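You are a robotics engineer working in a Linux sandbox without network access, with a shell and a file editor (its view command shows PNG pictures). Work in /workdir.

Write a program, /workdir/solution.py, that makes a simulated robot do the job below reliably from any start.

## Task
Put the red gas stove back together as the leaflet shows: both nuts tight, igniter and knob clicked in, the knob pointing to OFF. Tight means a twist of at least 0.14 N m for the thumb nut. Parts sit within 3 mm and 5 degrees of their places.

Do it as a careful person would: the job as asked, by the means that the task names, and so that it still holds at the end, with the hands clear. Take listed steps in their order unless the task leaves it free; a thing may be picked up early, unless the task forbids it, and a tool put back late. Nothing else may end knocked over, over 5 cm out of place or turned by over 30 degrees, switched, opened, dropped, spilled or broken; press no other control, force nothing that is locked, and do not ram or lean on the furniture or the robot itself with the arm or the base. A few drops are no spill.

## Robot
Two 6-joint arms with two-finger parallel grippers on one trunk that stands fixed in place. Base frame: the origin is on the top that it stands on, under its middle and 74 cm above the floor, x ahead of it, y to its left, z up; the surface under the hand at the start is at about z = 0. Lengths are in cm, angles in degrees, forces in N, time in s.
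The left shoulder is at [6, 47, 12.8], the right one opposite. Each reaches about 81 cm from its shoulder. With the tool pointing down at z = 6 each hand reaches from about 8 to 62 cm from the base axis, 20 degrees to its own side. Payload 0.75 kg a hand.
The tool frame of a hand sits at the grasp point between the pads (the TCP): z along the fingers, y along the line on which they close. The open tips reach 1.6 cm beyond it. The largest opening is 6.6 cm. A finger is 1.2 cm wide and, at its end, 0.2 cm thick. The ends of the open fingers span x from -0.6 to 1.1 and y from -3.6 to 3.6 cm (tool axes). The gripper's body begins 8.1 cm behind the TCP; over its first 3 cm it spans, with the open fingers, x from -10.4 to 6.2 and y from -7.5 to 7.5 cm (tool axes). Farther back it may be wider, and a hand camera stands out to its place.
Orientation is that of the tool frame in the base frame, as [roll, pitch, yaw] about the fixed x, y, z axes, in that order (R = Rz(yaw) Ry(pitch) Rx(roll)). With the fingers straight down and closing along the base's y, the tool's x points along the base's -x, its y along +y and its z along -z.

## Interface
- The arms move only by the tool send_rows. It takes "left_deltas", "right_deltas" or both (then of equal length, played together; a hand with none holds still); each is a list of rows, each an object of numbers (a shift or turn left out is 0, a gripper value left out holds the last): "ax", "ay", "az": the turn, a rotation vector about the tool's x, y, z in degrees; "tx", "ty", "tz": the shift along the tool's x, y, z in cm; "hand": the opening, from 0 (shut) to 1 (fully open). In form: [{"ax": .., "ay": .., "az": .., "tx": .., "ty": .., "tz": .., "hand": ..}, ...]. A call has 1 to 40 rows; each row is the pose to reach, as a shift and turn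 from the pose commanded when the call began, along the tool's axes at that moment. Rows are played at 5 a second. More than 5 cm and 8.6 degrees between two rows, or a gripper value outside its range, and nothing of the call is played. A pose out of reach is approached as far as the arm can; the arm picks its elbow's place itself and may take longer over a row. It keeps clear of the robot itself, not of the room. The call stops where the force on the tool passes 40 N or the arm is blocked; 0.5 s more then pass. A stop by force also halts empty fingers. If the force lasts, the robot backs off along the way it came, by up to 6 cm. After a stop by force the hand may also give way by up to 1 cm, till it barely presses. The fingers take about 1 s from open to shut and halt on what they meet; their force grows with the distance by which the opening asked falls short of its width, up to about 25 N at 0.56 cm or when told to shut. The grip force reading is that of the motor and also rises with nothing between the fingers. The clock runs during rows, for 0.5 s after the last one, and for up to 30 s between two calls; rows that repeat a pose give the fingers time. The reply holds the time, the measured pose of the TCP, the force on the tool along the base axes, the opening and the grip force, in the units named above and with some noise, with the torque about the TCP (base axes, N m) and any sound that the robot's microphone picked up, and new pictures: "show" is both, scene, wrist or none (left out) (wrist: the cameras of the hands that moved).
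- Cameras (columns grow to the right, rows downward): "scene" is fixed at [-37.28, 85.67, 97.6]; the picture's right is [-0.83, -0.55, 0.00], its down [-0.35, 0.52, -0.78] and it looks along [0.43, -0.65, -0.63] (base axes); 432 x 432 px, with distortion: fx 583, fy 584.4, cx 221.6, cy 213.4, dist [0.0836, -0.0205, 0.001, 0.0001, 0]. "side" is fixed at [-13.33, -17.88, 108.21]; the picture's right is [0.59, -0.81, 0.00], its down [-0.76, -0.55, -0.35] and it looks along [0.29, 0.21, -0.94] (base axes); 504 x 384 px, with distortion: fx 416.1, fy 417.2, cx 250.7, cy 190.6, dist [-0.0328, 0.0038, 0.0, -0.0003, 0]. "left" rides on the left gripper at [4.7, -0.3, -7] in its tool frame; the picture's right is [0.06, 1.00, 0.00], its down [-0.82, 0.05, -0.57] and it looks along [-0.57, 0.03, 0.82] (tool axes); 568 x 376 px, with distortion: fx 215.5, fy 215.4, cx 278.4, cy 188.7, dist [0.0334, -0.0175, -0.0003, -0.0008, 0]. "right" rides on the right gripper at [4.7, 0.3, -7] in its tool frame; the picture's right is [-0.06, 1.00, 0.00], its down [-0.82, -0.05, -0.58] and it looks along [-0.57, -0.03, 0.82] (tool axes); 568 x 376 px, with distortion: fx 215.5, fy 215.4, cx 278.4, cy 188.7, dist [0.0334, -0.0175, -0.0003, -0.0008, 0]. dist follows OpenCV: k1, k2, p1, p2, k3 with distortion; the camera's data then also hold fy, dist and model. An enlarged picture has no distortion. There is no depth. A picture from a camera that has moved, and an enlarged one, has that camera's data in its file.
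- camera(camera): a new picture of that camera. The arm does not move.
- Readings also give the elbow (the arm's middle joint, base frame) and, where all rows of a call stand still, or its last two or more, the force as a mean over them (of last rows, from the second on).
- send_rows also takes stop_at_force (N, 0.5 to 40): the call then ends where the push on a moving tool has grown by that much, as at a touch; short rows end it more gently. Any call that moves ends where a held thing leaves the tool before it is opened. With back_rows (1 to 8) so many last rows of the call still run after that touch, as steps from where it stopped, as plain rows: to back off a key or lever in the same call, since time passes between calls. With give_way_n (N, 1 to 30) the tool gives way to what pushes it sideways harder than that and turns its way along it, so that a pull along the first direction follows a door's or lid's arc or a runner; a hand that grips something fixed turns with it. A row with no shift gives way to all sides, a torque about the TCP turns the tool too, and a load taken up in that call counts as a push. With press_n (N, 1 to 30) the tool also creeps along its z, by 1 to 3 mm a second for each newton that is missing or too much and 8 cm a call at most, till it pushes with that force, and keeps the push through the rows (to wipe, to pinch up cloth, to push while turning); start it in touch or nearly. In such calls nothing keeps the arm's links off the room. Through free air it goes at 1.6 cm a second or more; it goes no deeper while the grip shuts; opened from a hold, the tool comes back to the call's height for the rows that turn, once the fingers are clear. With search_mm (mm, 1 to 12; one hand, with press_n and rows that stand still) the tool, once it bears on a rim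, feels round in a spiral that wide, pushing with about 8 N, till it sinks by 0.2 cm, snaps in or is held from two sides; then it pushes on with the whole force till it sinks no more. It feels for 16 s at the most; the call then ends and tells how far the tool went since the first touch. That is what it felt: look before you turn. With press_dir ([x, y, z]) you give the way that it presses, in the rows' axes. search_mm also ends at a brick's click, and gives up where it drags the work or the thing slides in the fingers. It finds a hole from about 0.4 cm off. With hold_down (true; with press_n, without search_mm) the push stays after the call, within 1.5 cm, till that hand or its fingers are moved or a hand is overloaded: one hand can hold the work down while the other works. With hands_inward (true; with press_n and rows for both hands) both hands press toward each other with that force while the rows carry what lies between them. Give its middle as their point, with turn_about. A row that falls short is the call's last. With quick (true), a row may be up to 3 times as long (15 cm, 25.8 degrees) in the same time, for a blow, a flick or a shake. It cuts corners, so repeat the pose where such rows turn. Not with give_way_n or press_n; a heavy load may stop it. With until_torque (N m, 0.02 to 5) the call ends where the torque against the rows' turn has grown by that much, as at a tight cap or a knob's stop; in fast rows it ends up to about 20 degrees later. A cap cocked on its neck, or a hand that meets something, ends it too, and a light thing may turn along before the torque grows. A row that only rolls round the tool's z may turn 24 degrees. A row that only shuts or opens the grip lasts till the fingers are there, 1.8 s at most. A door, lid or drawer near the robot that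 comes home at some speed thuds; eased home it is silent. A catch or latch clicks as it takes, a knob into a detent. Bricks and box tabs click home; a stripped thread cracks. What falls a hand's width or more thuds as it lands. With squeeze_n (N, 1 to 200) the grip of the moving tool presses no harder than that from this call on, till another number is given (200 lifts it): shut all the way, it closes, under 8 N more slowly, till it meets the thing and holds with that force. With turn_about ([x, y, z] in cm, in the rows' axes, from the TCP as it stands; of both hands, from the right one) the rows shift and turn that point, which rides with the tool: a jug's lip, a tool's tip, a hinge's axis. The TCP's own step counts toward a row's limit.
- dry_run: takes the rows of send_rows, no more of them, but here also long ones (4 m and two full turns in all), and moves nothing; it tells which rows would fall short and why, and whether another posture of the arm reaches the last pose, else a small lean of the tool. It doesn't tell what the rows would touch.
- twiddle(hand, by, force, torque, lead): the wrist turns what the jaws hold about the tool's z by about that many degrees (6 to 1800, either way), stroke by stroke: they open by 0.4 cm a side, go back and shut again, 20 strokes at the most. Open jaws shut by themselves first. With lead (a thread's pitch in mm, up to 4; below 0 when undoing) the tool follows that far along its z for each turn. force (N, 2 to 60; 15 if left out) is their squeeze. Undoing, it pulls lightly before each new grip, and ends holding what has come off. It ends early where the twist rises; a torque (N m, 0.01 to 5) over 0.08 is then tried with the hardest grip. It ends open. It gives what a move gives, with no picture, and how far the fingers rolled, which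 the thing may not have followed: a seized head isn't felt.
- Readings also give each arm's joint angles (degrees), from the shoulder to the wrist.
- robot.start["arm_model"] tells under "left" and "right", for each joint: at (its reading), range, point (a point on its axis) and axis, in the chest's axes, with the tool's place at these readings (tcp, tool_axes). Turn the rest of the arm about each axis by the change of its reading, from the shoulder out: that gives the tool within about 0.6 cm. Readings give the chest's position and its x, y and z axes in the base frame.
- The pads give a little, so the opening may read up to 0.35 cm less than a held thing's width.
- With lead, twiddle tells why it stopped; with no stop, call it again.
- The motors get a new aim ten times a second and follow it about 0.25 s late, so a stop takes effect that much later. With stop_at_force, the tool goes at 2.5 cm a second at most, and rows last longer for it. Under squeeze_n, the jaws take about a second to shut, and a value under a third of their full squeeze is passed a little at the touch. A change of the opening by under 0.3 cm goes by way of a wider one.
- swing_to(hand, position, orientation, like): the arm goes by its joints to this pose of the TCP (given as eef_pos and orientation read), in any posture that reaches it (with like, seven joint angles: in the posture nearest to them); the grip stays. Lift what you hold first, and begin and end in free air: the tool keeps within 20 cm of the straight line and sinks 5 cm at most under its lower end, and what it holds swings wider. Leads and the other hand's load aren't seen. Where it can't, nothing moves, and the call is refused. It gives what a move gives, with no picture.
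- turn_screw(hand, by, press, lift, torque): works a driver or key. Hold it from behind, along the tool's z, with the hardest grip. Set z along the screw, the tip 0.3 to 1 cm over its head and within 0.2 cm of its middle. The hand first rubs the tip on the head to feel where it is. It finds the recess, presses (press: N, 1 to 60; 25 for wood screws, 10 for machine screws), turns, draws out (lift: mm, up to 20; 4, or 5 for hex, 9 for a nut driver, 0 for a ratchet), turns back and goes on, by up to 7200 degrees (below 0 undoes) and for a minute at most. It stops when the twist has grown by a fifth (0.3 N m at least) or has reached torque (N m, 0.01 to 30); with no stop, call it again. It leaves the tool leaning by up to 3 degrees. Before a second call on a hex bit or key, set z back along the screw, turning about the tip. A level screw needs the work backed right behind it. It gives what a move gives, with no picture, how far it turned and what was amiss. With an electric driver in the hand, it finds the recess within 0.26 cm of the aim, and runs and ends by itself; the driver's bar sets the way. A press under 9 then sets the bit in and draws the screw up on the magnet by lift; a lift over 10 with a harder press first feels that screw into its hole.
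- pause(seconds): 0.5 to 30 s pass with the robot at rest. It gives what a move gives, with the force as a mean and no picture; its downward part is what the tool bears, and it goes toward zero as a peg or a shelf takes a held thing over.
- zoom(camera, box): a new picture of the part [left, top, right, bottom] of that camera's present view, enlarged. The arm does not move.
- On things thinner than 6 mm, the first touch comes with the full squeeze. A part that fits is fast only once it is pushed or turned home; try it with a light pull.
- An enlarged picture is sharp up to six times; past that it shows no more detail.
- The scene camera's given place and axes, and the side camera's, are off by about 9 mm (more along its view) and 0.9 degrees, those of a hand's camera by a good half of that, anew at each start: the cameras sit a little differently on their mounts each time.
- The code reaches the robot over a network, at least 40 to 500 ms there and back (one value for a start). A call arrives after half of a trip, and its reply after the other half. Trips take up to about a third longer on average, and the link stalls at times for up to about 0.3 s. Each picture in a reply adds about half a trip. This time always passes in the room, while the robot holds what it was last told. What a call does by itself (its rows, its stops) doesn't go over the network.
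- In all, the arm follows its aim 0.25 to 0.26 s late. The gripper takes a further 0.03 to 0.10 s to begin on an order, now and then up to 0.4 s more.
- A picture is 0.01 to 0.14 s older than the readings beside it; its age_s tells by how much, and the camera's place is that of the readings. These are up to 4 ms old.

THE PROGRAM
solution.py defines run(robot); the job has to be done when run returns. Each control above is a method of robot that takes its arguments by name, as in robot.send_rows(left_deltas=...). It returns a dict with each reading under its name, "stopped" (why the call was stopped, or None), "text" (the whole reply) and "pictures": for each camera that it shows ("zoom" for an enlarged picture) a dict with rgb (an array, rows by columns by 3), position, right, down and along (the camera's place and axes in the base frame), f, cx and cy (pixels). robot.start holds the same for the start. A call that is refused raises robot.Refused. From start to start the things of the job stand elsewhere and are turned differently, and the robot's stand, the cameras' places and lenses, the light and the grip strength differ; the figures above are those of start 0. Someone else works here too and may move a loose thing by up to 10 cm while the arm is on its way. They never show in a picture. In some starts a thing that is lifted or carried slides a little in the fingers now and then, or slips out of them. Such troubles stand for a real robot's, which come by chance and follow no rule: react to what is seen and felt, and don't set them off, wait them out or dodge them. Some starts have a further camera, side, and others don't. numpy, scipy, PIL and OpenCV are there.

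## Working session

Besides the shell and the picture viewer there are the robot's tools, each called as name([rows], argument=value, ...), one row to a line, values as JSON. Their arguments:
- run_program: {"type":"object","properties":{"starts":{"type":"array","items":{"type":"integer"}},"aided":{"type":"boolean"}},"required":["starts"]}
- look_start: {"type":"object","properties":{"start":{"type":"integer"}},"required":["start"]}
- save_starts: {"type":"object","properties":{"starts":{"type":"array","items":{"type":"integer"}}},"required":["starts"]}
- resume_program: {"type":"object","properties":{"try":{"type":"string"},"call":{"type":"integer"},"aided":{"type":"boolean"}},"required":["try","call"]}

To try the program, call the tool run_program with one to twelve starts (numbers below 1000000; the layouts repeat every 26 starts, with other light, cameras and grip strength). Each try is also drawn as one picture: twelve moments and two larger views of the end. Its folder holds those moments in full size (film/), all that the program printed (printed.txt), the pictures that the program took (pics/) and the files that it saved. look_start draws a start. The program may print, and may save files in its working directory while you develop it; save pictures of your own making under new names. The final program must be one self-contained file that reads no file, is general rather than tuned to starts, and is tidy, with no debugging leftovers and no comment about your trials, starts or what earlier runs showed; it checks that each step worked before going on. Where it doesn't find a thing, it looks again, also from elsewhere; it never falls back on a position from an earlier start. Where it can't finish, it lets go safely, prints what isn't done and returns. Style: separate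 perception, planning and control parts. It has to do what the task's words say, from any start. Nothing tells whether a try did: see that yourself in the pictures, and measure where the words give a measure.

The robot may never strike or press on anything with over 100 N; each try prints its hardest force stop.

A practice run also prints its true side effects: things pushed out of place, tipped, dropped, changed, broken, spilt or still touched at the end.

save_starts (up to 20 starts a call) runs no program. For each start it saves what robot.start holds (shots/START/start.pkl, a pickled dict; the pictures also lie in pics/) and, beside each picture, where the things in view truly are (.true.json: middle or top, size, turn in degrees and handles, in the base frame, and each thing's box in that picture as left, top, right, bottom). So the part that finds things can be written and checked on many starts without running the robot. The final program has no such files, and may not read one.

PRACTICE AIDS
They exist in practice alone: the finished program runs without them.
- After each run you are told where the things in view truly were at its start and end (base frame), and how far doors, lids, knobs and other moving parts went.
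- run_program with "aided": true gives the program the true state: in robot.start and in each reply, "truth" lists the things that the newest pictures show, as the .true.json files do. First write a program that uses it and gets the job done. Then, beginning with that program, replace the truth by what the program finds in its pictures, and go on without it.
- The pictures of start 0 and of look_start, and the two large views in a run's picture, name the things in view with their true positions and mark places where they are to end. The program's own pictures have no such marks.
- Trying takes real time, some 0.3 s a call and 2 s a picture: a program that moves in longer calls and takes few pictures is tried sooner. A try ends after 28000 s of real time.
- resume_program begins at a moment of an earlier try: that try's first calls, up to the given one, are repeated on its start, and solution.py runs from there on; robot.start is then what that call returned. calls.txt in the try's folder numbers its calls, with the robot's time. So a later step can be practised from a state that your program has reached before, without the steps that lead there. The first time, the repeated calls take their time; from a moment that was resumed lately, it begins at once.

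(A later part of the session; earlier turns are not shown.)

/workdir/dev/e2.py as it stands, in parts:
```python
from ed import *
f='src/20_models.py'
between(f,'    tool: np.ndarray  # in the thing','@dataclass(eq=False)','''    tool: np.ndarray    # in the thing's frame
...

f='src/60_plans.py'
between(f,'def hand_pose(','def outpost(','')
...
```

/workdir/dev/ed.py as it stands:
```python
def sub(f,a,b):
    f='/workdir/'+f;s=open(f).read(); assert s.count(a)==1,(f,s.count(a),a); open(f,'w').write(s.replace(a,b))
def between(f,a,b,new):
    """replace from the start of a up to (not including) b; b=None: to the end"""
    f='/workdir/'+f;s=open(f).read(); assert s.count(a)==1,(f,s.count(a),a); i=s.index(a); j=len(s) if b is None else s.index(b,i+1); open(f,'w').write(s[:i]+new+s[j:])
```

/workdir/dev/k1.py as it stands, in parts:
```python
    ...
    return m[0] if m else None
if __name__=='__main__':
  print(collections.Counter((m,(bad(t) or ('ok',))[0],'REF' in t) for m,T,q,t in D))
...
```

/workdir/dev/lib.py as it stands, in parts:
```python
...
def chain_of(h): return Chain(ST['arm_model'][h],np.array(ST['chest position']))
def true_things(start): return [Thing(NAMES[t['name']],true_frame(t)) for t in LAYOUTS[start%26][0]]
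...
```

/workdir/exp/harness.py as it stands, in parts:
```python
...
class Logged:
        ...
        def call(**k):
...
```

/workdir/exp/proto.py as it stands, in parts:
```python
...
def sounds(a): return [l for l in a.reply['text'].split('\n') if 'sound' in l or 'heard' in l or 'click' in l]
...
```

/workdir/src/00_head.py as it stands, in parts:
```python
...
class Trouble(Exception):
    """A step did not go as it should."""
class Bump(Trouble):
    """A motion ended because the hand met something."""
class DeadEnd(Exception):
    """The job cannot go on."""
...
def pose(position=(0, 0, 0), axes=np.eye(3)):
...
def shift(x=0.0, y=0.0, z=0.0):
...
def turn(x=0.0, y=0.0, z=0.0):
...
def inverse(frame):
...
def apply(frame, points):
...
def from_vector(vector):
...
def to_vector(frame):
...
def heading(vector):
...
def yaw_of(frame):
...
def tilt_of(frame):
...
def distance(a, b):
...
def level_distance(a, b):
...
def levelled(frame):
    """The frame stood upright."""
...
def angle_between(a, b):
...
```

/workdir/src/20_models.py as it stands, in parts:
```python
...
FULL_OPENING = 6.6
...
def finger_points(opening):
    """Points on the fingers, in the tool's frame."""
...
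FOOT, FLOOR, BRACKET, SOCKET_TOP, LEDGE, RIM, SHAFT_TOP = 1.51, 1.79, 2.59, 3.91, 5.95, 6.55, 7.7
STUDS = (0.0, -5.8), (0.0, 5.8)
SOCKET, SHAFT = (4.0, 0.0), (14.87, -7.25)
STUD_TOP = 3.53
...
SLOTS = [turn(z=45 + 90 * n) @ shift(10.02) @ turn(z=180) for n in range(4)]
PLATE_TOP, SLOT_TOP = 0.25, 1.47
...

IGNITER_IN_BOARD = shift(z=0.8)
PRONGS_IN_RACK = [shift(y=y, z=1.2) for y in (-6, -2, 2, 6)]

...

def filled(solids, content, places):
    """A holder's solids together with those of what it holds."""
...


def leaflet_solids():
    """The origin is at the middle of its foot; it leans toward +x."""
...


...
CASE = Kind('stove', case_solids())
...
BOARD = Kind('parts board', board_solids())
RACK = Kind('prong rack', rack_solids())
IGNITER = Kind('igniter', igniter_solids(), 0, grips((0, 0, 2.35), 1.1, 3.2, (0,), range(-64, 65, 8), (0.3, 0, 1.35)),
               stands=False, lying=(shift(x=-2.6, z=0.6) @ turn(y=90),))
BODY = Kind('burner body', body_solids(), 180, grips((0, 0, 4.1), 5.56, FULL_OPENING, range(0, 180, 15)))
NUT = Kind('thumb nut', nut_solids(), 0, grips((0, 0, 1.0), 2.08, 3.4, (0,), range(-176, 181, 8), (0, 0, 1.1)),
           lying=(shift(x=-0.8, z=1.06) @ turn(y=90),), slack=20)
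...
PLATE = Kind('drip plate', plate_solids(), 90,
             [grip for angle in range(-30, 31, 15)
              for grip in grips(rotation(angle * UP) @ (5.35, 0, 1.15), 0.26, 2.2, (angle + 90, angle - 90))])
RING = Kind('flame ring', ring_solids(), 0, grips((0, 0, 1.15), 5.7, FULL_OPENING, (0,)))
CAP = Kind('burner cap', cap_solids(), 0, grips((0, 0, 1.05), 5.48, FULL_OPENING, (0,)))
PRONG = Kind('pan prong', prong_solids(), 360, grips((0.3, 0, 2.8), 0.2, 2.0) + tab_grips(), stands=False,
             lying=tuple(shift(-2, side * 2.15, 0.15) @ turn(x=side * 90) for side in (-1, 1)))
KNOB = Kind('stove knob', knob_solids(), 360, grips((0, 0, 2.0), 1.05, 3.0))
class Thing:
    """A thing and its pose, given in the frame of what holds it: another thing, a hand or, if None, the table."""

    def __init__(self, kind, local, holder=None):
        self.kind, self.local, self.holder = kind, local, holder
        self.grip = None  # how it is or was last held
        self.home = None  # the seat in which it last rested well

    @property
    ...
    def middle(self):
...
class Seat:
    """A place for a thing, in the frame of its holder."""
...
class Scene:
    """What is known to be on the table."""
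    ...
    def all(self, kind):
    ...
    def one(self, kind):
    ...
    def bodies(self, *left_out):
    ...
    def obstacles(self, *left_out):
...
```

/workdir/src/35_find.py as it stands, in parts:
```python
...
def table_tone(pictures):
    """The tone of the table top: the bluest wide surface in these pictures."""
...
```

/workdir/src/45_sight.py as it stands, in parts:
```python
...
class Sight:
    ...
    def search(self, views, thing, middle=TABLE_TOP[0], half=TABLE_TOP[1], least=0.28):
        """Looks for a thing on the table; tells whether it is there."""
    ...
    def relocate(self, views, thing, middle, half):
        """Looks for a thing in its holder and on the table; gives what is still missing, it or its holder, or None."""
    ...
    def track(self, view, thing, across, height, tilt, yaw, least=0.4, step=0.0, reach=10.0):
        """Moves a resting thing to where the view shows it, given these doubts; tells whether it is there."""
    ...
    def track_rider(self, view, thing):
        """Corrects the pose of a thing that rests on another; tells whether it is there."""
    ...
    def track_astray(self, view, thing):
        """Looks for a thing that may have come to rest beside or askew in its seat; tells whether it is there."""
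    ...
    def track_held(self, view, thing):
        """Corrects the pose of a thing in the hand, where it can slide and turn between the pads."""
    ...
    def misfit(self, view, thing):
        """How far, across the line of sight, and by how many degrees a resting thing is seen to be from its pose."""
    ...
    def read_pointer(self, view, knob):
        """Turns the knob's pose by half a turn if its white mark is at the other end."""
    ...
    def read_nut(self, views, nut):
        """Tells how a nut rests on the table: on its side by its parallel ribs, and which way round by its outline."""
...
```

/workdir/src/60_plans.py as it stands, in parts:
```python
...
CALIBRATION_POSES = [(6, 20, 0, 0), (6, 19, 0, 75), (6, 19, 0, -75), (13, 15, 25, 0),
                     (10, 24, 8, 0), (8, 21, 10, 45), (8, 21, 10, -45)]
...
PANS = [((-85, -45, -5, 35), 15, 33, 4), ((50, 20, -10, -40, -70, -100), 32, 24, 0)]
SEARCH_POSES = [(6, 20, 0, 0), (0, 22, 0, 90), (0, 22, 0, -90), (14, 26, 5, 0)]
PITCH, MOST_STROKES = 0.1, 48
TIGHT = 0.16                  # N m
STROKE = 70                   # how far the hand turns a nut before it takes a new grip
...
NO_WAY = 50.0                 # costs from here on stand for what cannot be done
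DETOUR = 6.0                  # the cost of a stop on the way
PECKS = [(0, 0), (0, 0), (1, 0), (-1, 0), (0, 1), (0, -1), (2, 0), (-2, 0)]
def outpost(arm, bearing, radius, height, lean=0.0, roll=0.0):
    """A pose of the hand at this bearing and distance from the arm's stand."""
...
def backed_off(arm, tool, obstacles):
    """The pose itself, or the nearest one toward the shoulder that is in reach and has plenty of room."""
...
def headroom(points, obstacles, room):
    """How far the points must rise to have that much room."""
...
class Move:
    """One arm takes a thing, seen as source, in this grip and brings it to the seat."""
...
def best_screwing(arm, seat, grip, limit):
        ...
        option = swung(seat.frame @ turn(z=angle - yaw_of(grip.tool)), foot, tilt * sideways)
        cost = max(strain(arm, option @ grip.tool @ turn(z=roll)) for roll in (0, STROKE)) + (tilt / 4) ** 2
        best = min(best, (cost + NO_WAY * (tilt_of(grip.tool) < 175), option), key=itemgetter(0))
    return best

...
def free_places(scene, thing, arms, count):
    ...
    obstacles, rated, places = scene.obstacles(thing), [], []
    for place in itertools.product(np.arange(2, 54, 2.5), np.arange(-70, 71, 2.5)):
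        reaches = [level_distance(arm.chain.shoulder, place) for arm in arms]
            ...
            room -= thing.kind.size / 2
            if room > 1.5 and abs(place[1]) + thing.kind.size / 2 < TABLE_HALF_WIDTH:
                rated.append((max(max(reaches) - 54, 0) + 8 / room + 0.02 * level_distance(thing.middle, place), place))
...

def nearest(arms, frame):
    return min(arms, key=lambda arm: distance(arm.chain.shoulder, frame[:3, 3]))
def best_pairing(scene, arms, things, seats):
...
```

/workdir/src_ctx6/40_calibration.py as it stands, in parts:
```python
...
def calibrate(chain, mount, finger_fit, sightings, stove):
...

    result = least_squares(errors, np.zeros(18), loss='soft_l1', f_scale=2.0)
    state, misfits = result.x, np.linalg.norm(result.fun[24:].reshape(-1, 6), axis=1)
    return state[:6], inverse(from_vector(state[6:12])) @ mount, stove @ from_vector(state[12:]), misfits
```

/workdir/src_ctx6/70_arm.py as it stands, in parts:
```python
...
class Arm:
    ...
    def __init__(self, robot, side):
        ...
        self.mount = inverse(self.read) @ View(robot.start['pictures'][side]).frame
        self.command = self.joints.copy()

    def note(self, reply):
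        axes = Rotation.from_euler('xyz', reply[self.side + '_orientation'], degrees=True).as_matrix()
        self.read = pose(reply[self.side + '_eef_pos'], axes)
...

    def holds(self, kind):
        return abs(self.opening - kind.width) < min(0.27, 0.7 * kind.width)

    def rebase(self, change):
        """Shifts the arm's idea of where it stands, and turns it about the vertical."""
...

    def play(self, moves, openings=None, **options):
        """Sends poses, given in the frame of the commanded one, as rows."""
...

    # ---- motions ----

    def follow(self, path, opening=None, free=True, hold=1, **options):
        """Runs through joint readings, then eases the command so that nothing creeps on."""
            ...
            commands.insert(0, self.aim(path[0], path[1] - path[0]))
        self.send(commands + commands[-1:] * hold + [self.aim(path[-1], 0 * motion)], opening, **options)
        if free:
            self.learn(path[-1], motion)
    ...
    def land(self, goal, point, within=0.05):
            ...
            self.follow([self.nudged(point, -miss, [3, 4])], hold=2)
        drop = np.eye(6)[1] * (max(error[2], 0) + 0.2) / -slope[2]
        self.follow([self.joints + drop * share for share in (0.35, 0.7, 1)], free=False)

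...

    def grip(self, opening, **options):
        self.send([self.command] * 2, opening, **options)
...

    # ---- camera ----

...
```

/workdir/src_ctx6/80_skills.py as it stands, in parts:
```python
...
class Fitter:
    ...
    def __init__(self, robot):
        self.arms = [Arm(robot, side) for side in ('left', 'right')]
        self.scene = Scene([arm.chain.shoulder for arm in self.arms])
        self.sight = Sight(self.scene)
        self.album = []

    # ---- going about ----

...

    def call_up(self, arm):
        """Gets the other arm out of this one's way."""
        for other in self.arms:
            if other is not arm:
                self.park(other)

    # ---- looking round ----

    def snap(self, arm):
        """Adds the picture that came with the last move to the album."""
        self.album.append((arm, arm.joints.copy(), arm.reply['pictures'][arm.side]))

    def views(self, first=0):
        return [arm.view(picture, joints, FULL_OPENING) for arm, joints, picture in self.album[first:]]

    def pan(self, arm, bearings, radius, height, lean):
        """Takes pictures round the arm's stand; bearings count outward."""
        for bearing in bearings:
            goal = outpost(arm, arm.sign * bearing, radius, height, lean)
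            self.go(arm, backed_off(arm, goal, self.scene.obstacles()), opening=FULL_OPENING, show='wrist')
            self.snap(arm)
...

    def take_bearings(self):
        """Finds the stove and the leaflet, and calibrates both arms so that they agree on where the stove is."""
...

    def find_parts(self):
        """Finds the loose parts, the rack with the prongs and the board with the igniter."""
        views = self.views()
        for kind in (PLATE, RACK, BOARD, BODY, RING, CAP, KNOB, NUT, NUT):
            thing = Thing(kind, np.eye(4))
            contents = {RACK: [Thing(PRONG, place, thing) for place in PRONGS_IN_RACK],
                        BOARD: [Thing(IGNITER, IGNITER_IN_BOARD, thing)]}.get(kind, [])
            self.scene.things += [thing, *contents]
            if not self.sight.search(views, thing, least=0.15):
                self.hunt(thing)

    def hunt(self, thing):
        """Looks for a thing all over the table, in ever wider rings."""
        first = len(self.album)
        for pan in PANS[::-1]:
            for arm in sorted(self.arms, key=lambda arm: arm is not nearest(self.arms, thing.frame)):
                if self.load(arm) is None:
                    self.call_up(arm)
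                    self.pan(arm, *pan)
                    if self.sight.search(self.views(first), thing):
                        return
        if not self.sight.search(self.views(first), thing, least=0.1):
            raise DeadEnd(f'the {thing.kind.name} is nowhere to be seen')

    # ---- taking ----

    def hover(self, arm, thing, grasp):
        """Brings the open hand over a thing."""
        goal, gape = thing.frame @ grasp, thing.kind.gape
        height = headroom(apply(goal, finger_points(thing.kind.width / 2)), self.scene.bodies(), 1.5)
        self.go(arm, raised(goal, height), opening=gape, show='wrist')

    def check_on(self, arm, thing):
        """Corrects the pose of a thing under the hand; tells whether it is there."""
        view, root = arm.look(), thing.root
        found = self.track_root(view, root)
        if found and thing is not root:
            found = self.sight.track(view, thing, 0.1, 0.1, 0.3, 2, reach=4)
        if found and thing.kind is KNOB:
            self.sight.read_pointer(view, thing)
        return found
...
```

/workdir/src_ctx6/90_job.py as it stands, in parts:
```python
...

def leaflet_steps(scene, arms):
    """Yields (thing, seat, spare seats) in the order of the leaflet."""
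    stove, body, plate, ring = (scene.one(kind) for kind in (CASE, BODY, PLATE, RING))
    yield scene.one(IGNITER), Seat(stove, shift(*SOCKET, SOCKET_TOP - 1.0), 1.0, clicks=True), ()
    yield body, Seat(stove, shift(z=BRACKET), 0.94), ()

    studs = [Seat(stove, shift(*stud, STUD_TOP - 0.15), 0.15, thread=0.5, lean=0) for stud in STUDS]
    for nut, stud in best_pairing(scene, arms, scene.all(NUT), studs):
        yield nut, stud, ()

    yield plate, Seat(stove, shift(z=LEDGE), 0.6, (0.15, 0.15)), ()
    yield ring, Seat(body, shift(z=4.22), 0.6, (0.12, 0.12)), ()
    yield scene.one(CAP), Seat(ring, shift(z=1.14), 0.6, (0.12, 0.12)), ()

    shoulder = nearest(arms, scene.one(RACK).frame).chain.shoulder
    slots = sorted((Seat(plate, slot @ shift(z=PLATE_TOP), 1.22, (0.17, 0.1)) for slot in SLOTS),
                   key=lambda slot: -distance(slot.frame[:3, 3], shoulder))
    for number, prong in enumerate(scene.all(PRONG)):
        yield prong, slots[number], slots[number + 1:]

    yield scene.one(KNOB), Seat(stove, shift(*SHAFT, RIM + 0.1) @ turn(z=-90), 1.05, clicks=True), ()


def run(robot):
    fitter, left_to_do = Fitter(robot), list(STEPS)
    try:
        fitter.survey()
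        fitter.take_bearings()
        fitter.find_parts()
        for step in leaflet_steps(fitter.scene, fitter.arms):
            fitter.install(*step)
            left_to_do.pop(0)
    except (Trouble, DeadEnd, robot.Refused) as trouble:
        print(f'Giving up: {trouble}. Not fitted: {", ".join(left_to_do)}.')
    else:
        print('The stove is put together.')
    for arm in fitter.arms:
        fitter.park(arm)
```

View /workdir/start0/pics/000_side.png

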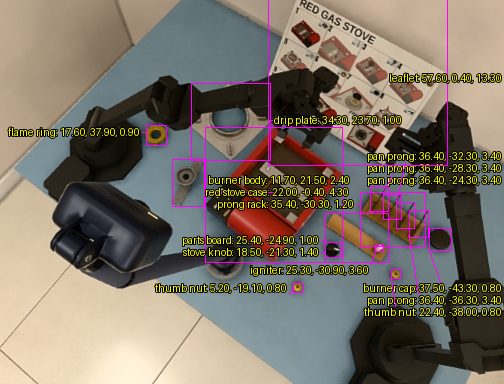

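```bash
cd /workdir/dev && cat > e3.py <<'EOF'
from ed import *
f='src/60_plans.py'
sub(f,"np.arange(-70, 71, 2.5)","np.arange(-50, 51, 2.5)")
sub(f,"if room > 1.5 and abs(place[1]) + thing.kind.size / 2 < TABLE_HALF_WIDTH:","if room > 1.5:")

f='src/70_arm.py'
sub(f,"        self.command = self.joints.copy()\n\n    def note","        self.command = self.joints.copy()\n        self.adrift = False  # whether the command is only roughly known\n\n    def note")
between(f,"    def holds(self","    def rebase",'''    def holds(self, grip):
        return abs(self.opening - grip.width) < min(0.27, 0.7 * grip.width)

''')
between(f,"    def play(self","    # ---- motions",'''    def call(self, control, **arguments):
        try:
            self.note(control(**arguments))
        except self.robot.Refused as refusal:
            raise Trouble(f'the {self.side} arm refuses: {refusal}') from refusal

    def play(self, moves, end, opening=None, **options):
        """Sends poses, given in the frame of the commanded one, as rows; end is the last one as a joint command."""
        rows = [dict(zip(('tx', 'ty', 'tz', 'ax', 'ay', 'az'), map(float, to_vector(move)))) for move in moves]
        if opening is not None:
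            rows = [dict(row, hand=float(np.clip(opening / FULL_OPENING, 0, 1))) for row in rows]
        self.call(self.robot.send_rows, **{self.side + '_deltas': rows}, **options)
        self.command, stop = end, self.reply['stopped'] or ''
        if stop or 'out of reach' in self.reply['text']:
            self.command, self.adrift = self.joints.copy(), True
        if 'force on the tool' in stop:
            raise Bump(f'the {self.side} hand has met something')
        if stop and 'torque grew' not in stop and ('held thing left' not in stop or opening is None):
            raise Trouble(stop.split(';')[0])

    def send(self, commands, **options):
        """Plays joint commands. After a stop, a swing on the spot first makes the command a known one again."""
        if self.adrift:
            with suppress(Trouble):
                self.swing(self.aim(self.joints, np.zeros(6)))
        steps = [step for a, b in zip([self.command, *commands], commands) for step in self.rows_to(a, b)]
        for first in range(0, len(steps), 40):
            back, part = inverse(self.nominal.forward(self.command)), steps[first:first + 40]
            self.play([back @ self.nominal.forward(step) for step in part], part[-1], **options)

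    def swing(self, joints):
        """Goes by the joints to an absolute command; rows count from there on."""
        tool = self.nominal.forward(joints)
        angles = Rotation.from_matrix(tool[:3, :3]).as_euler('xyz', degrees=True)
        self.call(self.robot.swing_to, hand=self.side, position=tool[:3, 3].tolist(), orientation=angles.tolist(),
                  like=[0, 0, 0, 90, 0, 90, 0])
        self.command, self.adrift = np.array(joints, float), bool(self.reply['stopped'])

''')
sub(f,"def follow(self, path, opening=None, free=True, hold=1, **options):","def follow(self, path, free=True, hold=1, **options):")
sub(f,"0 * motion)], opening, **options)\n        if free:","0 * motion)], **options)\n        if free and not self.adrift:")
sub(f,'''        drop = np.eye(6)[1] * (max(error[2], 0) + 0.2) / -slope[2]
        self.follow([self.joints + drop * share for share in (0.35, 0.7, 1)], free=False)''','''        drop = np.eye(6)[1] * (max(error[2], 0) + 0.12) / -slope[2]
        self.follow([self.joints + drop * share for share in (0.25, 0.5, 0.7, 0.87, 1)], free=False)''')
between(f,"    def grip(self","    # ---- camera",'''    def set_fingers(self, opening):
        self.play([np.eye(4)] * 2, self.command, opening)

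    def roll(self, angle, opening, **options):
        """Sets the fingers, then rolls the wrist alone; tells whether the twist has stopped it."""
        moves = [turn(z=angle * share / 3) for share in (0, 1, 2, 3, 3)]
        self.play(moves, self.command + angle * np.eye(6)[5], opening, **options)
        return 'torque grew' in (self.reply['stopped'] or '')

''')

f='src/80_skills.py'
sub(f,"        self.scene = Scene(","        self.arm = self.arms[0]  # the one at work\n        self.scene = Scene(")
sub(f,"        self.album = []\n","        self.album = []\n        self.hunts = 0\n")
between(f,"    def call_up(self","    # ---- looking round",'''    def call_up(self, arm):
        """Puts this arm to work, and gets the other out of its way."""
        for other in self.arms:
            if other is not arm:
                self.park(other)
        self.arm = arm

    def face(self, place, back, height, lean=0.0, roll=0.0):
        """Takes a picture with the hand so far short of a place and at that height."""
        offset = place - self.arm.chain.shoulder
        goal = outpost(self.arm, heading(offset), max(np.hypot(*offset[:2]) - back, 15), height, lean, roll)
        self.shoot(goal)

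    def shoot(self, goal):
        """Takes a picture from as near to this pose as there is room, and adds it to the album."""
        arm = self.arm
        self.go(arm, backed_off(arm, goal, self.scene.obstacles()), opening=FULL_OPENING, show='wrist')
        self.album.append((arm, arm.joints.copy(), arm.reply['pictures'][arm.side]))

''')
between(f,"    def snap(self","    def views(","")
between(f,"    def pan(self","    def take_bearings",'''    def pan(self, bearings, radius, height, lean):
        """Takes pictures round the arm's stand; bearings count outward."""
        for bearing in bearings:
            self.shoot(outpost(self.arm, self.arm.sign * bearing, radius, height, lean))

    def pictures(self):
        return [picture for arm, _, picture in self.album if arm is self.arm]

    def survey(self):
        """Draws both hands in and takes the first pictures."""
        for arm in self.arms:
            arm.swing(arm.solve(outpost(arm, arm.joints[0], 16, 28, -10)))
        for self.arm in self.arms:
            self.pan(*PANS[0])
            self.arm.table = table_tone(self.pictures())

    def calibrate(self, arm, stove):
        """Calibrates an arm on views of the stove; gives the stove's pose as this arm sees it."""
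        self.call_up(arm)
        guess, sightings = stove.frame, []
        arm.mount = find_fingers(self.pictures(), arm.mount, FULL_OPENING)[0]
        for viewpoint in CALIBRATION_POSES:
            self.face(stove.frame[:3, 3], *viewpoint)
            view = arm.look()
            fit = spot_stove(view, guess)
            if fit.support > 0.5:
                sightings.append((arm.joints.copy(), inverse(view.frame) @ fit.frame, fit))
                guess = raised(levelled(fit.frame), -fit.frame[2, 3])
            if len(sightings) == 4:
                mount, finger_fit = find_fingers(self.pictures(), arm.mount, FULL_OPENING)
                arm.offsets, arm.mount, guess = calibrate(arm.chain, mount, finger_fit, sightings, guess)
                return levelled(guess)
        raise Trouble(f'the {arm.side} camera does not make out the stove')

''')
between(f,"    def find_parts(self",None,'''    def find_parts(self):
        """Finds the loose parts, the rack with the prongs and the board with the igniter."""
        views = self.views()
        for kind in (PLATE, RACK, BOARD, BODY, RING, CAP, KNOB, NUT, NUT):
            thing = Thing(kind, np.eye(4))
            self.scene.things.append(thing)
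            content, places = {RACK: (PRONG, PRONGS_IN_RACK), BOARD: (IGNITER, [IGNITER_IN_BOARD])}.get(kind, (None, ()))
            for place in places:
                self.scene.things.append(Thing(content, place, thing, home=Seat(thing, place, HOLDER_DEPTH)))
            if not self.sight.search(views, thing, least=0.15):
                self.hunt(thing)

    def look_round(self, thing):
        """Looks for a thing near where it was last seen, from higher up, and then everywhere."""
        place, first, missing = thing.middle, len(self.album), thing
        self.call_up(min(self.arms, key=lambda arm: (self.load(arm) is not None, arm is not self.arm)))
        for viewpoint in SEARCH_POSES:
            self.face(place, *viewpoint)
            missing = self.sight.relocate(self.views(first), thing, place[:2], 14)
            if missing is None:
                return
        self.hunt(missing)

    def hunt(self, thing):
        """Looks for a thing all over the table, in ever wider rings."""
        first, self.hunts = len(self.album), self.hunts + 1
        arms = sorted(self.arms, key=lambda arm: distance(arm.chain.shoulder, thing.middle))
        for pan, arm in itertools.product(PANS[::-1], arms):
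            if self.hunts <= MOST_HUNTS and self.load(arm) is None:
                self.call_up(arm)
                self.pan(*pan)
                if self.sight.search(self.views(first), thing):
                    return
        if self.hunts > MOST_HUNTS or not self.sight.search(self.views(first), thing, least=0.1):
            raise DeadEnd(f'the {thing.kind.name} is nowhere to be seen')

    def close_up(self, thing, *points):
        return self.arm.zoom(np.vstack([apply(thing.frame, thing.kind.skin), *points]))

    def check_on(self, thing):
        """Corrects the pose of a thing under the hand; tells whether it is there."""
        view = self.arm.look()
        found = self.sight.track_root(view, thing.root)
        if found and thing.holder:
            found = self.sight.track_rider(view, thing)
        elif found and thing.kind is NUT:
            found = self.sight.read_nut([view, self.close_up(thing)], thing)
        if found and thing.kind is KNOB:
            self.sight.read_pointer(view, thing)
        return found

    # ---- taking ----

    def reach_for(self, thing, move):
        """Brings the open fingers round a thing; gives False if it turns out to lie otherwise than planned."""
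        arm, grip = move.arm, move.grip
        self.call_up(arm)
        thing.put(move.source, thing.holder)
        thing.grip = grip
        height = headroom(apply(thing.frame @ grip.tool, finger_points(grip.width / 2)), self.scene.bodies(), 1.5)
        self.go(arm, raised(thing.frame @ grip.tool, height), opening=grip.gape, show='wrist')
        if not self.check_on(thing):
            self.sight.refuted.append((thing.root.kind, thing.root.frame))
            self.look_round(thing)
            return False
        if distance(thing.frame[:3, 3], move.source[:3, 3]) > 1.5 or angle_between(thing.frame, move.source) > 15:
            return False
        self.close_in(thing)
        return True

    def close_in(self, thing):
        """Lowers the open fingers round a thing; for a flat thing they feel for the table."""
        arm, grip = self.arm, thing.grip
        flat = apply(thing.frame @ grip.tool, finger_points(grip.gape))[:, 2].min() < 0.15

        def goal():
            return raised(thing.frame @ grip.tool, 0.4 * flat)

        arm.move(goal(), 0.8)
        for _ in range(3):
            arm.settle(goal(), grip.pad, 0.07, (-0.15, 0.15))
            self.sight.track(self.close_up(thing), thing, 0.15, 0.05, 0.3, 3, least=0.3)
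            error = arm.error(goal(), grip.pad)
            if np.hypot(*error[:2]) < 0.13 and abs(error[2]) < 0.2:
                break
        if np.abs(error).max() > 0.45:
            raise Trouble(f'the hand does not get to the {thing.kind.name}')
        if flat:
            arm.land(raised(goal(), -0.5), grip.pad)
            arm.sink(raised(goal(), -0.65), grip.pad)

    def lift(self, thing):
        """Closes the fingers on a thing and lifts it clear."""
        arm, grip = self.arm, thing.grip
        arm.set_fingers(0)
        if not arm.holds(grip):
            raise Trouble(f'the fingers did not close on the {thing.kind.name}')
        if thing.holder is None:
            thing.home = Seat(None, thing.frame)
        thing.put(thing.frame, arm)
        thing.local[1, 3] += (grip.pad - apply(thing.local @ grip.tool, grip.pad))[1]
        self.lift_clear(thing)

    def lift_clear(self, thing):
        self.arm.rise(headroom(apply(thing.frame, thing.kind.skin), self.scene.bodies(thing), 1.0) + 0.5, 0.4)

    def let_go(self, gape):
        """Opens the fingers and takes them up and away."""
        arm = self.arm
        arm.set_fingers(gape)
        height = headroom(apply(arm.frame, finger_points(arm.opening)), self.scene.bodies(), 1.5)
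        arm.rise(max(height, 3), show='wrist')

    # ---- putting ----

    def approach(self, thing, seat):
        """Brings the held thing over its seat; gives the seat, turned as it suits the arm, and whether it is seen."""
        arm, grip = thing.holder, replace(thing.grip, tool=inverse(thing.local))
        frame = best_seating(arm, thing.kind, seat, grip, self.scene.obstacles(thing))[1]
        seat = replace(seat, local=seat.local @ inverse(seat.frame) @ frame, depth=max(seat.depth - grip.short, 0))
        height = headroom(apply(frame, thing.kind.skin), self.scene.bodies(thing), 1.8)
        self.call_up(arm)
        self.go(arm, raised(frame, max(height, seat.depth + 2.5)) @ grip.tool, show='wrist')
        return seat, self.sight_seat(thing, seat)

    def sight_seat(self, thing, seat):
        """Measures the held thing and its seat anew; tells whether the seat was seen."""
        if not self.arm.holds(thing.grip):
            raise Trouble(f'the {thing.kind.name} is no longer in the hand')
        view = self.arm.look()
        seen = seat.holder is None or self.sight.track_root(view, seat.holder.root)
        if seen and seat.holder and seat.holder.kind is PLATE:
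            self.sight.track(view, seat.holder, 0.05, 0.03, 0.1, 0.4, least=0.55, reach=4)
        if not self.sight.track_held(self.close_up(thing, seat.frame[:3, 3]), thing) and seat is not thing.home:
            raise Trouble(f'the {thing.kind.name} does not lie in the hand as it should')
        return seen

    def put(self, thing, seat):
        """Lowers the held thing into its seat, and keeps hold of it."""
        arm = thing.holder
        turned, seen = self.approach(thing, seat)
        if not seen:
            self.look_round(seat.holder.root)
            turned, _ = self.approach(thing, seat)

        def goal(height, peck):
            return raised(turned.frame @ shift(*np.multiply(peck, seat.peck)), height) @ inverse(thing.local)

        arm.sounds.clear()
        for peck in PECKS:
            arm.move(goal(turned.depth + 0.45, peck), 0.8, show='wrist')
            self.sight_seat(thing, seat)
            foot = thing.local[:3, 3]
            arm.settle(goal(turned.depth + 0.45, peck), foot, 0.2, (-0.2, 0.3))
            with suppress(Bump):
                arm.land(goal(max(turned.depth - 0.3, 0), peck), foot)
                if self.push_home(goal(0, peck), foot, turned):
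                    return
            if seat.clicks and 'heard: snap' in arm.sounds:
                return
            arm.rise(0.4)
        raise Trouble(f'the {thing.kind.name} does not go into its place')

    def push_home(self, goal, foot, seat):
        """Sinks the foot of a held thing to the goal; presses harder only on what is in its guide and has to click."""
        arm = self.arm
        height = arm.sink(goal, foot)
        for force in (5, 10, 14, 20):
            if 'heard: snap' in arm.sounds if seat.clicks else height < 0.15:
                break
            if force > 5 and not (seat.clicks and height < seat.depth - 0.25):
                break
            arm.press(force, foot)
            height = arm.error(goal, foot)[2]
        if seat.clicks:
            return 'heard: snap' in arm.sounds
        return seat.holder is None or height < max(0.4 * seat.depth, 0.2) and np.hypot(*arm.error(goal, foot)[:2]) < 0.5

    def seat(self, thing, seat):
        """Notes that the thing in the hand now belongs to its seat."""
        thing.put(seat.frame @ turn(z=yaw_of(inverse(seat.frame) @ thing.frame)), seat.holder)

    def screw_down(self, nut, seat):
        """Turns a nut, stroke by stroke, till it has twice in a row resisted with the twist of a tight one."""
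        arm, top = self.arm, nut.local
        tool = inverse(nut.frame) @ arm.frame
        tool[:2, 3] -= apply(tool, nut.grip.pad)[:2]
        nut.grip = replace(nut.grip, tool=tool)
        wrist, gape, turned, resisted = arm.joints[5], nut.grip.width + 0.65, 0, 0
        for stroke in range(MOST_STROKES):
            angle = STROKE / 2 if resisted else STROKE
            resisted = resisted + 1 if arm.roll(angle, 0, until_torque=TIGHT) else 0
            turned += 0 if resisted else angle
            nut.local = raised(top, -min(PITCH * turned / 360, top[2, 3] - seat.local[2, 3] + seat.thread))
            if resisted == 2:
                arm.roll(wrist + STROKE / 2 - arm.command[5], gape)
                return
            check = stroke % 4 == 0 or resisted or not arm.holds(nut.grip)
            arm.roll(wrist - arm.command[5], gape, show='wrist' if check else 'none')
            if check:
                self.sight.track_root(arm.look(), nut.root)
                off, askew = self.sight.misfit(self.close_up(nut), nut)
                if turned < 360 and (off > 0.5 or askew > 12):
                    raise Trouble('the nut has come off its stud')
            arm.settle(nut.frame @ tool, nut.grip.pad, 0.08 if check else 0.15, (-0.2, 0.2), tries=3)
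        raise DeadEnd('a nut does not get tight')

    def measure(self, thing):
        """How far and by how many degrees a thing is seen to be from its pose, taken from all else in the view."""
        root, holder, local = thing.root, thing.holder, thing.local
        thing.put(thing.frame)
        self.sight.track_root(self.arm.look(), root)
        thing.holder, thing.local = holder, local
        view = self.close_up(thing)
        return view, *self.sight.misfit(view, thing)

    def inspect(self, thing, seat, leniency=1.0):
        """Looks at a thing from above and from the side; tells whether it sits in its seat, else notes where it is."""
        above, *first = self.measure(thing)
        self.face(thing.middle, 5 + thing.kind.size / 2, thing.middle[2] + 3 + thing.kind.size / 4, 20)
        aside, *second = self.measure(thing)
        misfits = np.array([first, second])
        seen = misfits[np.isfinite(misfits[:, 0])]
        if len(seen) and (seen < leniency * np.array([0.35, seat.play])).all():
            thing.home = seat
            return True
        for view in (aside, above):
            self.sight.track_astray(view, thing)
        return False

    def release(self, thing, seat, leniency=1.0):
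        """Lets go of a thing in its seat; tells whether it is there."""
        self.let_go(thing.grip.gape)
        if seat.holder is None:
            thing.home = seat
            return self.check_on(thing)
        return seat.clicks or self.inspect(thing, seat, leniency)

    # ---- fitting ----

    def bring(self, thing, seat, spare_seats):
        """Moves a thing to its seat, by way of stops if need be, and keeps hold of it there."""
        for _ in range(MOST_MOVES):
            move = plan_step(self.scene, self.arms, thing, seat, spare_seats)
            if move is None:
                raise Trouble(f'no way to move the {thing.kind.name}')
            if self.reach_for(thing, move):
                self.lift(thing)
                self.put(thing, move.seat)
                self.seat(thing, move.seat)
                if move.seat is seat:
                    return move.arm
                self.release(thing, move.seat)
        raise Trouble(f'the {thing.kind.name} keeps getting away')

    def empty_hand(self, thing):
        """Puts a thing back if it is still in the hand, and takes the hand away; tells whether it was."""
        if thing.holder in self.arms:
            self.arm = thing.holder
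            if self.arm.holds(thing.grip):
                self.lift_clear(thing)
                self.put(thing, thing.home)
                self.seat(thing, thing.home)
                return self.release(thing, thing.home)
            if level_distance(thing.middle, thing.home.frame[:3, 3]) < 12:
                thing.put(thing.home.frame, thing.home.holder)
            else:
                thing.put(shift(*thing.middle[:2]))
        self.let_go(thing.grip.gape if thing.grip else FULL_OPENING)
        return False

    def install(self, thing, seat, spare_seats=()):
        """Fits a thing in its seat, and tries again where that goes wrong."""
        arm = None
        for attempt in range(MOST_ATTEMPTS):
            try:
                if attempt and not self.empty_hand(thing):
                    self.look_round(thing)
                if not (arm and is_fast(thing, seat)):
                    arm = self.bring(thing, seat, spare_seats)
                elif seat.thread and not self.reach_for(thing, Move(arm, thing.grip, thing.frame, seat)):
                    continue
                if seat.thread:
                    self.screw_down(thing, seat)
                if self.release(thing, seat, 1 + 0.2 * attempt):
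                    return
                raise Trouble(f'the {thing.kind.name} does not sit right')
            except Trouble as trouble:
                print(f'Trying again: {trouble}.')
        raise DeadEnd(f'the {thing.kind.name} could not be fitted')

    def wind_up(self):
        """Sets down whatever is held, and takes both hands clear."""
        for self.arm in self.arms:
            thing = self.load(self.arm)
            with suppress(Trouble, DeadEnd):
                if thing:
                    self.empty_hand(thing)
            with suppress(Trouble):
                if self.load(self.arm):
                    self.lay_down(thing)
            with suppress(Trouble):
                if self.arm.opening < FULL_OPENING - 0.3:
                    self.let_go(max(self.arm.opening + 1, 3))
                self.park(self.arm)

    def lay_down(self, thing):
        """Lowers the held thing onto a free part of the table by feel, and lets go."""
        arm = self.arm
        for place in free_places(self.scene, thing, [arm], 1):
            goal = place @ pose(axes=thing.frame[:3, :3])
            goal = raised(goal, -apply(goal, thing.kind.skin)[:, 2].min()) @ inverse(thing.local)
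            self.go(arm, raised(goal, 2.5))
            with suppress(Bump):
                arm.sink(raised(goal, -1), thing.grip.pad)
            thing.put(thing.frame)
            self.let_go(thing.grip.gape)
''')

f='src/60_plans.py'
sub(f,"PITCH, MOST_STROKES = 0.1, 48\n","MOST_ATTEMPTS, MOST_MOVES, MOST_HUNTS, MOST_STROKES = 6, 10, 8, 48\nPITCH = 0.1                   # of the studs\n")
sub(f,"def nearest(arms, frame):",'''def is_fast(thing, seat):
    """Whether a thing that was put into a seat which locks it is still there."""
    return ((seat.clicks or seat.thread) and thing.holder is seat.holder and tilt_of(thing.frame) < 10
            and level_distance(thing.frame[:3, 3], seat.frame[:3, 3]) < 0.4)


def nearest(arms, frame):''')
f='src/20_models.py'
sub(f,'''    def __init__(self, kind, local, holder=None):
        self.kind, self.local, self.holder = kind, local, holder
        self.grip = None  # how it is or was last held
        self.home = None  # the seat in which it last rested well
''','''    def __init__(self, kind, local, holder=None, home=None):
        self.kind, self.local, self.holder = kind, local, holder
        self.home = home  # the seat in which it last rested well
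        self.grip = None  # how it is or was last held
''')
sub(f,"IGNITER_IN_BOARD = shift(z=0.8)\n","HOLDER_DEPTH = 1.07\nIGNITER_IN_BOARD = shift(z=0.8)\n")
between(f,"def filled(","def leaflet_solids","")
f='src/40_calibration.py'
sub(f,'''    result = least_squares(errors, np.zeros(18), loss='soft_l1', f_scale=2.0)
    state, misfits = result.x, np.linalg.norm(result.fun[24:].reshape(-1, 6), axis=1)
    return state[:6], inverse(from_vector(state[6:12])) @ mount, stove @ from_vector(state[12:]), misfits''','''    state = least_squares(errors, np.zeros(18), loss='soft_l1', f_scale=2.0).x
    return state[:6], inverse(from_vector(state[6:12])) @ mount, stove @ from_vector(state[12:])''')

f='src/90_job.py'
between(f,"def leaflet_steps",None,'''def leaflet_steps(scene, arms):
    """Yields (thing, seat, spare seats) in the order of the leaflet."""
    stove, igniter, body, plate, ring, rack = (scene.one(kind) for kind in (CASE, IGNITER, BODY, PLATE, RING, RACK))
    yield (igniter, Seat(stove, shift(*SOCKET, SOCKET_TOP - 1.0), 1.0, clicks=True),
           [Seat(scene.one(BOARD), IGNITER_IN_BOARD, HOLDER_DEPTH)])
    yield body, Seat(stove, shift(z=BRACKET), 0.94), ()

    studs = [Seat(stove, shift(*stud, STUD_TOP - 0.15), 0.15, thread=0.5) for stud in STUDS]
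    for nut, stud in best_pairing(scene, arms, scene.all(NUT), studs):
        yield nut, stud, ()

    yield plate, Seat(stove, shift(z=LEDGE), 0.6, (0.15, 0.15), play=1.4), ()
    yield ring, Seat(body, shift(z=4.15), 0.65, (0.12, 0.12)), ()
    yield scene.one(CAP), Seat(ring, shift(z=1.08), 0.62, (0.12, 0.12)), ()

    shoulder = nearest(arms, rack.frame).chain.shoulder
    slots = sorted((Seat(plate, slot @ shift(z=PLATE_TOP), 1.22, (0.17, 0.1), play=6.5) for slot in SLOTS),
                   key=lambda slot: -distance(slot.frame[:3, 3], shoulder))
    in_rack = [Seat(rack, PRONGS_IN_RACK[0] @ turn(z=end), HOLDER_DEPTH, (0.17, 0.1), play=6.5) for end in (0, 180)]
    for number, prong in enumerate(scene.all(PRONG)):
        yield prong, slots[number], slots[number + 1:] + in_rack

    yield scene.one(KNOB), Seat(stove, shift(*SHAFT, RIM + 0.1) @ turn(z=-90), 1.05, clicks=True), ()


def run(robot):
    fitter, left_to_do = Fitter(robot), list(STEPS)
    try:
        fitter.survey()
        fitter.take_bearings()
        fitter.find_parts()
        for step in leaflet_steps(fitter.scene, fitter.arms):
            fitter.install(*step)
            left_to_do.pop(0)
    except (Trouble, DeadEnd) as trouble:
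        print(f'Giving up: {trouble}. Not fitted: {", ".join(left_to_do)}.')
    else:
        print('The stove is put together.')
    finally:
        fitter.wind_up()
''')
EOF
python3 e3.py && cat > p1.py <<'EOF'
from lib import *
import time,types
from multiprocessing import Pool
class FakeArm:
    def __init__(s,h): s.side=h;s.chain=chain_of(h);s.offsets=np.zeros(6)
def scene_of(s):
    A=[FakeArm('left'),FakeArm('right')];sc=Scene([a.chain.shoulder for a in A]);sc.things=true_things(s)
    P=sorted(sc.all(PRONG),key=lambda t:apply(inverse(sc.one(RACK).frame),t.frame[:3,3])[1]);sc.things=[t for t in sc.things if t.kind is not PRONG]+P
    return sc,A
def lean_of(T): return np.degrees(np.arctan2(-T[2,0],-T[2,2]))
def route(sc,A,t,seat,spare):
    txt=''
    for k in range(5):
        m=plan_step(sc,A,t,seat,spare)
        if m is None: txt+='FAIL';break
        txt+='%s%d'%(m.arm.side[0].upper(),round(lean_of(m.grip.tool)))+('(%.0f)'%m.cost if m.cost>5 else '');t.put(m.seat.frame,m.seat.holder)
        if m.seat is seat: break
    return txt
def job(s):
    sc,A=scene_of(s);txt='%2d'%s;t0=time.time()
    for t,seat,spare in leaflet_steps(sc,A):
        txt+=' '+t.kind.name.split()[-1][:2]+':'+route(sc,A,t,seat,spare)
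        t.put(seat.frame,seat.holder)
    return txt+' %.0fs'%(time.time()-t0)
if __name__=='__main__':
    with Pool(2) as p: print('\n'.join(p.map(job,[int(a) for a in sys.argv[1:]] or range(26))))
EOF
OMP_NUM_THREADS=1 python3 p1.py
```

```text
 0 ig:R0 bo:L0 nu:R0 nu:R0 pl:L0 ri:L0 ca:R0 pr:R-16 pr:R0 pr:R0 pr:R0 kn:R0 8s
 1 ig:R0 bo:R0 nu:R0 nu:R0 pl:L24 ri:L32(6) ca:R0 pr:R-16 pr:R0 pr:R0 pr:R0 kn:R0 24s
 2 ig:R0 bo:L0 nu:R0 nu:R0L0 pl:L0 ri:L0 ca:L0 pr:R0L-8 pr:R0L-8 pr:R0L24 pr:R0 kn:R-32(10) 59s
 3 ig:R0 bo:L8 nu:R0 nu:R0 pl:L0 ri:L8 ca:R0 pr:R-16 pr:R-8 pr:R0 pr:R0 kn:R-8L8 19s
 4 ig:R24 bo:L0 nu:R0L0 nu:L0 pl:L0 ri:L0 ca:L16 pr:R8L0 pr:R8L0 pr:R8L0 pr:R8 kn:R0 50s
 5 ig:R16 bo:L0 nu:R0L0 nu:L0 pl:L0 ri:L0 ca:R32(6) pr:R16L0 pr:R16L0 pr:R16L0 pr:R16 kn:R0 83s
 6 ig:R0 bo:L24 nu:R0 nu:R0 pl:L16 ri:R8 ca:R0 pr:R0R16 pr:R0 pr:R0 pr:R0 kn:R0L0 22s
 7 ig:R0 bo:R0 nu:R0 nu:R0 pl:L0 ri:L16 ca:R0 pr:R0 pr:R0 pr:R0 pr:R0 kn:R0L8 20s
 8 ig:R0 bo:L0 nu:R0 nu:R-8L0 pl:L0 ri:L0 ca:L0 pr:R-32(7) pr:R0L0 pr:R8 pr:R0 kn:R0 47s
 9 ig:R8 bo:L0 nu:R0 nu:R0(6) pl:L0 ri:L0 ca:R8 pr:R0L0 pr:R-16 pr:R0 pr:R0 kn:R-24 29s
10 ig:R8 bo:L0 nu:L0 nu:R0 pl:L0 ri:L0 ca:L8 pr:R0L0 pr:R0L0 pr:R8 pr:R0 kn:R24 15s
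11 ig:R0 bo:L8 nu:R-56(8)R0 nu:R0 pl:L0 ri:L8 ca:R0 pr:R-16 pr:R0 pr:R0 pr:R0 kn:R0 52s
12 ig:R0 bo:L16 nu:R0 nu:FAIL pl:L0 ri:L16 ca:R0 pr:R-32(8) pr:R-16 pr:R0 pr:R0 kn:R0 75s
13 ig:R8 bo:L0 nu:R0(5) nu:R0L0 pl:L0 ri:L0 ca:R24 pr:R0L0 pr:R0L0 pr:R0L0 pr:R0 kn:R0 58s
14 ig:R0 bo:L0 nu:R0 nu:R0 pl:L0 ri:L0 ca:R0 pr:R0 pr:R0 pr:R0 pr:R0 kn:R0 8s
15 ig:R0 bo:L8 nu:R0 nu:L0 pl:L0 ri:L-8 ca:R0 pr:R-16 pr:R0 pr:R0 pr:R0 kn:L24 12s
16 ig:R24 bo:L0 nu:R0L0 nu:R-24L0 pl:L0 ri:L0 ca:L-16 pr:R16L0 pr:R16L0 pr:R16L0 pr:R16 kn:L0 76s
17 ig:R0 bo:L0 nu:R0 nu:L0 pl:L0 ri:L0 ca:L8 pr:R0L0 pr:R0L0 pr:R16 pr:R0 kn:R0 19s
18 ig:R0 bo:L0 nu:R0 nu:R0 pl:L0 ri:L0 ca:R0 pr:R-24 pr:R-24 pr:R0 pr:R0 kn:R-16 10s
19 ig:R0 bo:L0 nu:R0 nu:L0 pl:L0 ri:L0 ca:R0 pr:R-24 pr:R-16 pr:R0 pr:R0 kn:R0 12s
20 ig:R0 bo:R0 nu:R-8L0 nu:R0 pl:L0 ri:L8 ca:R0 pr:R-16 pr:R-8 pr:R0 pr:R0 kn:R0 43s
21 ig:R8 bo:L0 nu:R0 nu:R8L0 pl:L0 ri:L-8 ca:R16 pr:R0L0 pr:R0L0 pr:R0L8 pr:R0 kn:R0 52s
22 ig:R0 bo:L8 nu:R0 nu:R0 pl:L0 ri:L8 ca:R0 pr:R-8L0 pr:R-8 pr:R0 pr:R0 kn:R0 13s
23 ig:R32(6) bo:L0 nu:R0L0 nu:R0L0 pl:L0 ri:L0 ca:L0 pr:R16L0 pr:R16L0 pr:R16L0 pr:R16 kn:R0 82s
24 ig:R16 bo:L0 nu:R0L0 nu:L0 pl:L0 ri:L0 ca:R24(5) pr:R8L0 pr:R8L0 pr:R8L8 pr:R8 kn:R0 49s
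25 ig:R16 bo:L0 nu:R56(8)L0 nu:R0 pl:L0 ri:L0 ca:L16 pr:R0L16 pr:R0L-16 pr:R0L24 pr:R0 kn:R0L0 59s
```

```bash
cd /workdir/dev && python3 - <<'EOF'
from ed import *
sub('src/60_plans.py',"for roll in (0, STROKE)) + (tilt / 4) ** 2\n        best = min(best, (cost + NO_WAY * (tilt_of(grip.tool) < 175), option), key=itemgetter(0))",
"for roll in (0, STROKE))\n        cost += (DETOUR / 2 + tilt ** 2 / 30) * (tilt > 0) + NO_WAY * (tilt_of(grip.tool) < 175)\n        best = min(best, (cost, option), key=itemgetter(0))")
EOF
cat > p4.py <<'EOF'
from p1 import *
sc,A=scene_of(12);st=sc.one(CASE);g=[g for g in NUT.grips if tilt_of(g.tool)>179][0]
print([n.frame[:2,3] for n in sc.all(NUT)])
for stud in STUDS:
    seat=Seat(st,shift(*stud,STUD_TOP-.15),.15,thread=.5)
    for a in A:
        c,f=best_seating(a,NUT,seat,g,[]);print(stud,a.side,round(c,1),round(tilt_of(f)),a.chain.solve(f@g.tool).round())
for n in sc.all(NUT): print([(m.arm.side,m.cost) if m else None for m in [plan_move(A,NUT,n.frame,Seat(None,p),sc.obstacles(n)) for p in free_places(sc,n,A,6)]],[p[:2,3] for p in free_places(sc,n,A,6)])
EOF
OMP_NUM_THREADS=1 python3 p4.py
```

```text
[array([ 12.7, -22.5]), array([ 29.6, -31.2])]
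(0.0, -5.8) left 0.2 0 [-61.  60.  35.   0.  85. -91.]
(0.0, -5.8) right 0.2 0 [58. 50. 53. -0. 77. 28.]
(0.0, 5.8) left 67.1 0 [-52.  79.   0.   0. 101. -82.]
(0.0, 5.8) right 4.0 4 [48. 63. 29. -0. 84. 18.]
[('right', np.float64(0.8013651497469622)), ('right', np.float64(0.8150356630188543)), ('right', np.float64(0.802198616317342)), ('right', np.float64(2.6139965930313336)), ('right', np.float64(3.8587163666891997)), ('right', np.float64(0.9220849514999825))] [array([19.5,  0. ]), array([12.,  5.]), array([22., -5.]), array([7. , 7.5]), array([9.5, 0. ]), array([24.5,  2.5])]
[None, None, None, None, None, None] [array([19.5,  0. ]), array([12.,  5.]), array([22., -5.]), array([7. , 7.5]), array([24.5,  2.5]), array([9.5, 0. ])]
```

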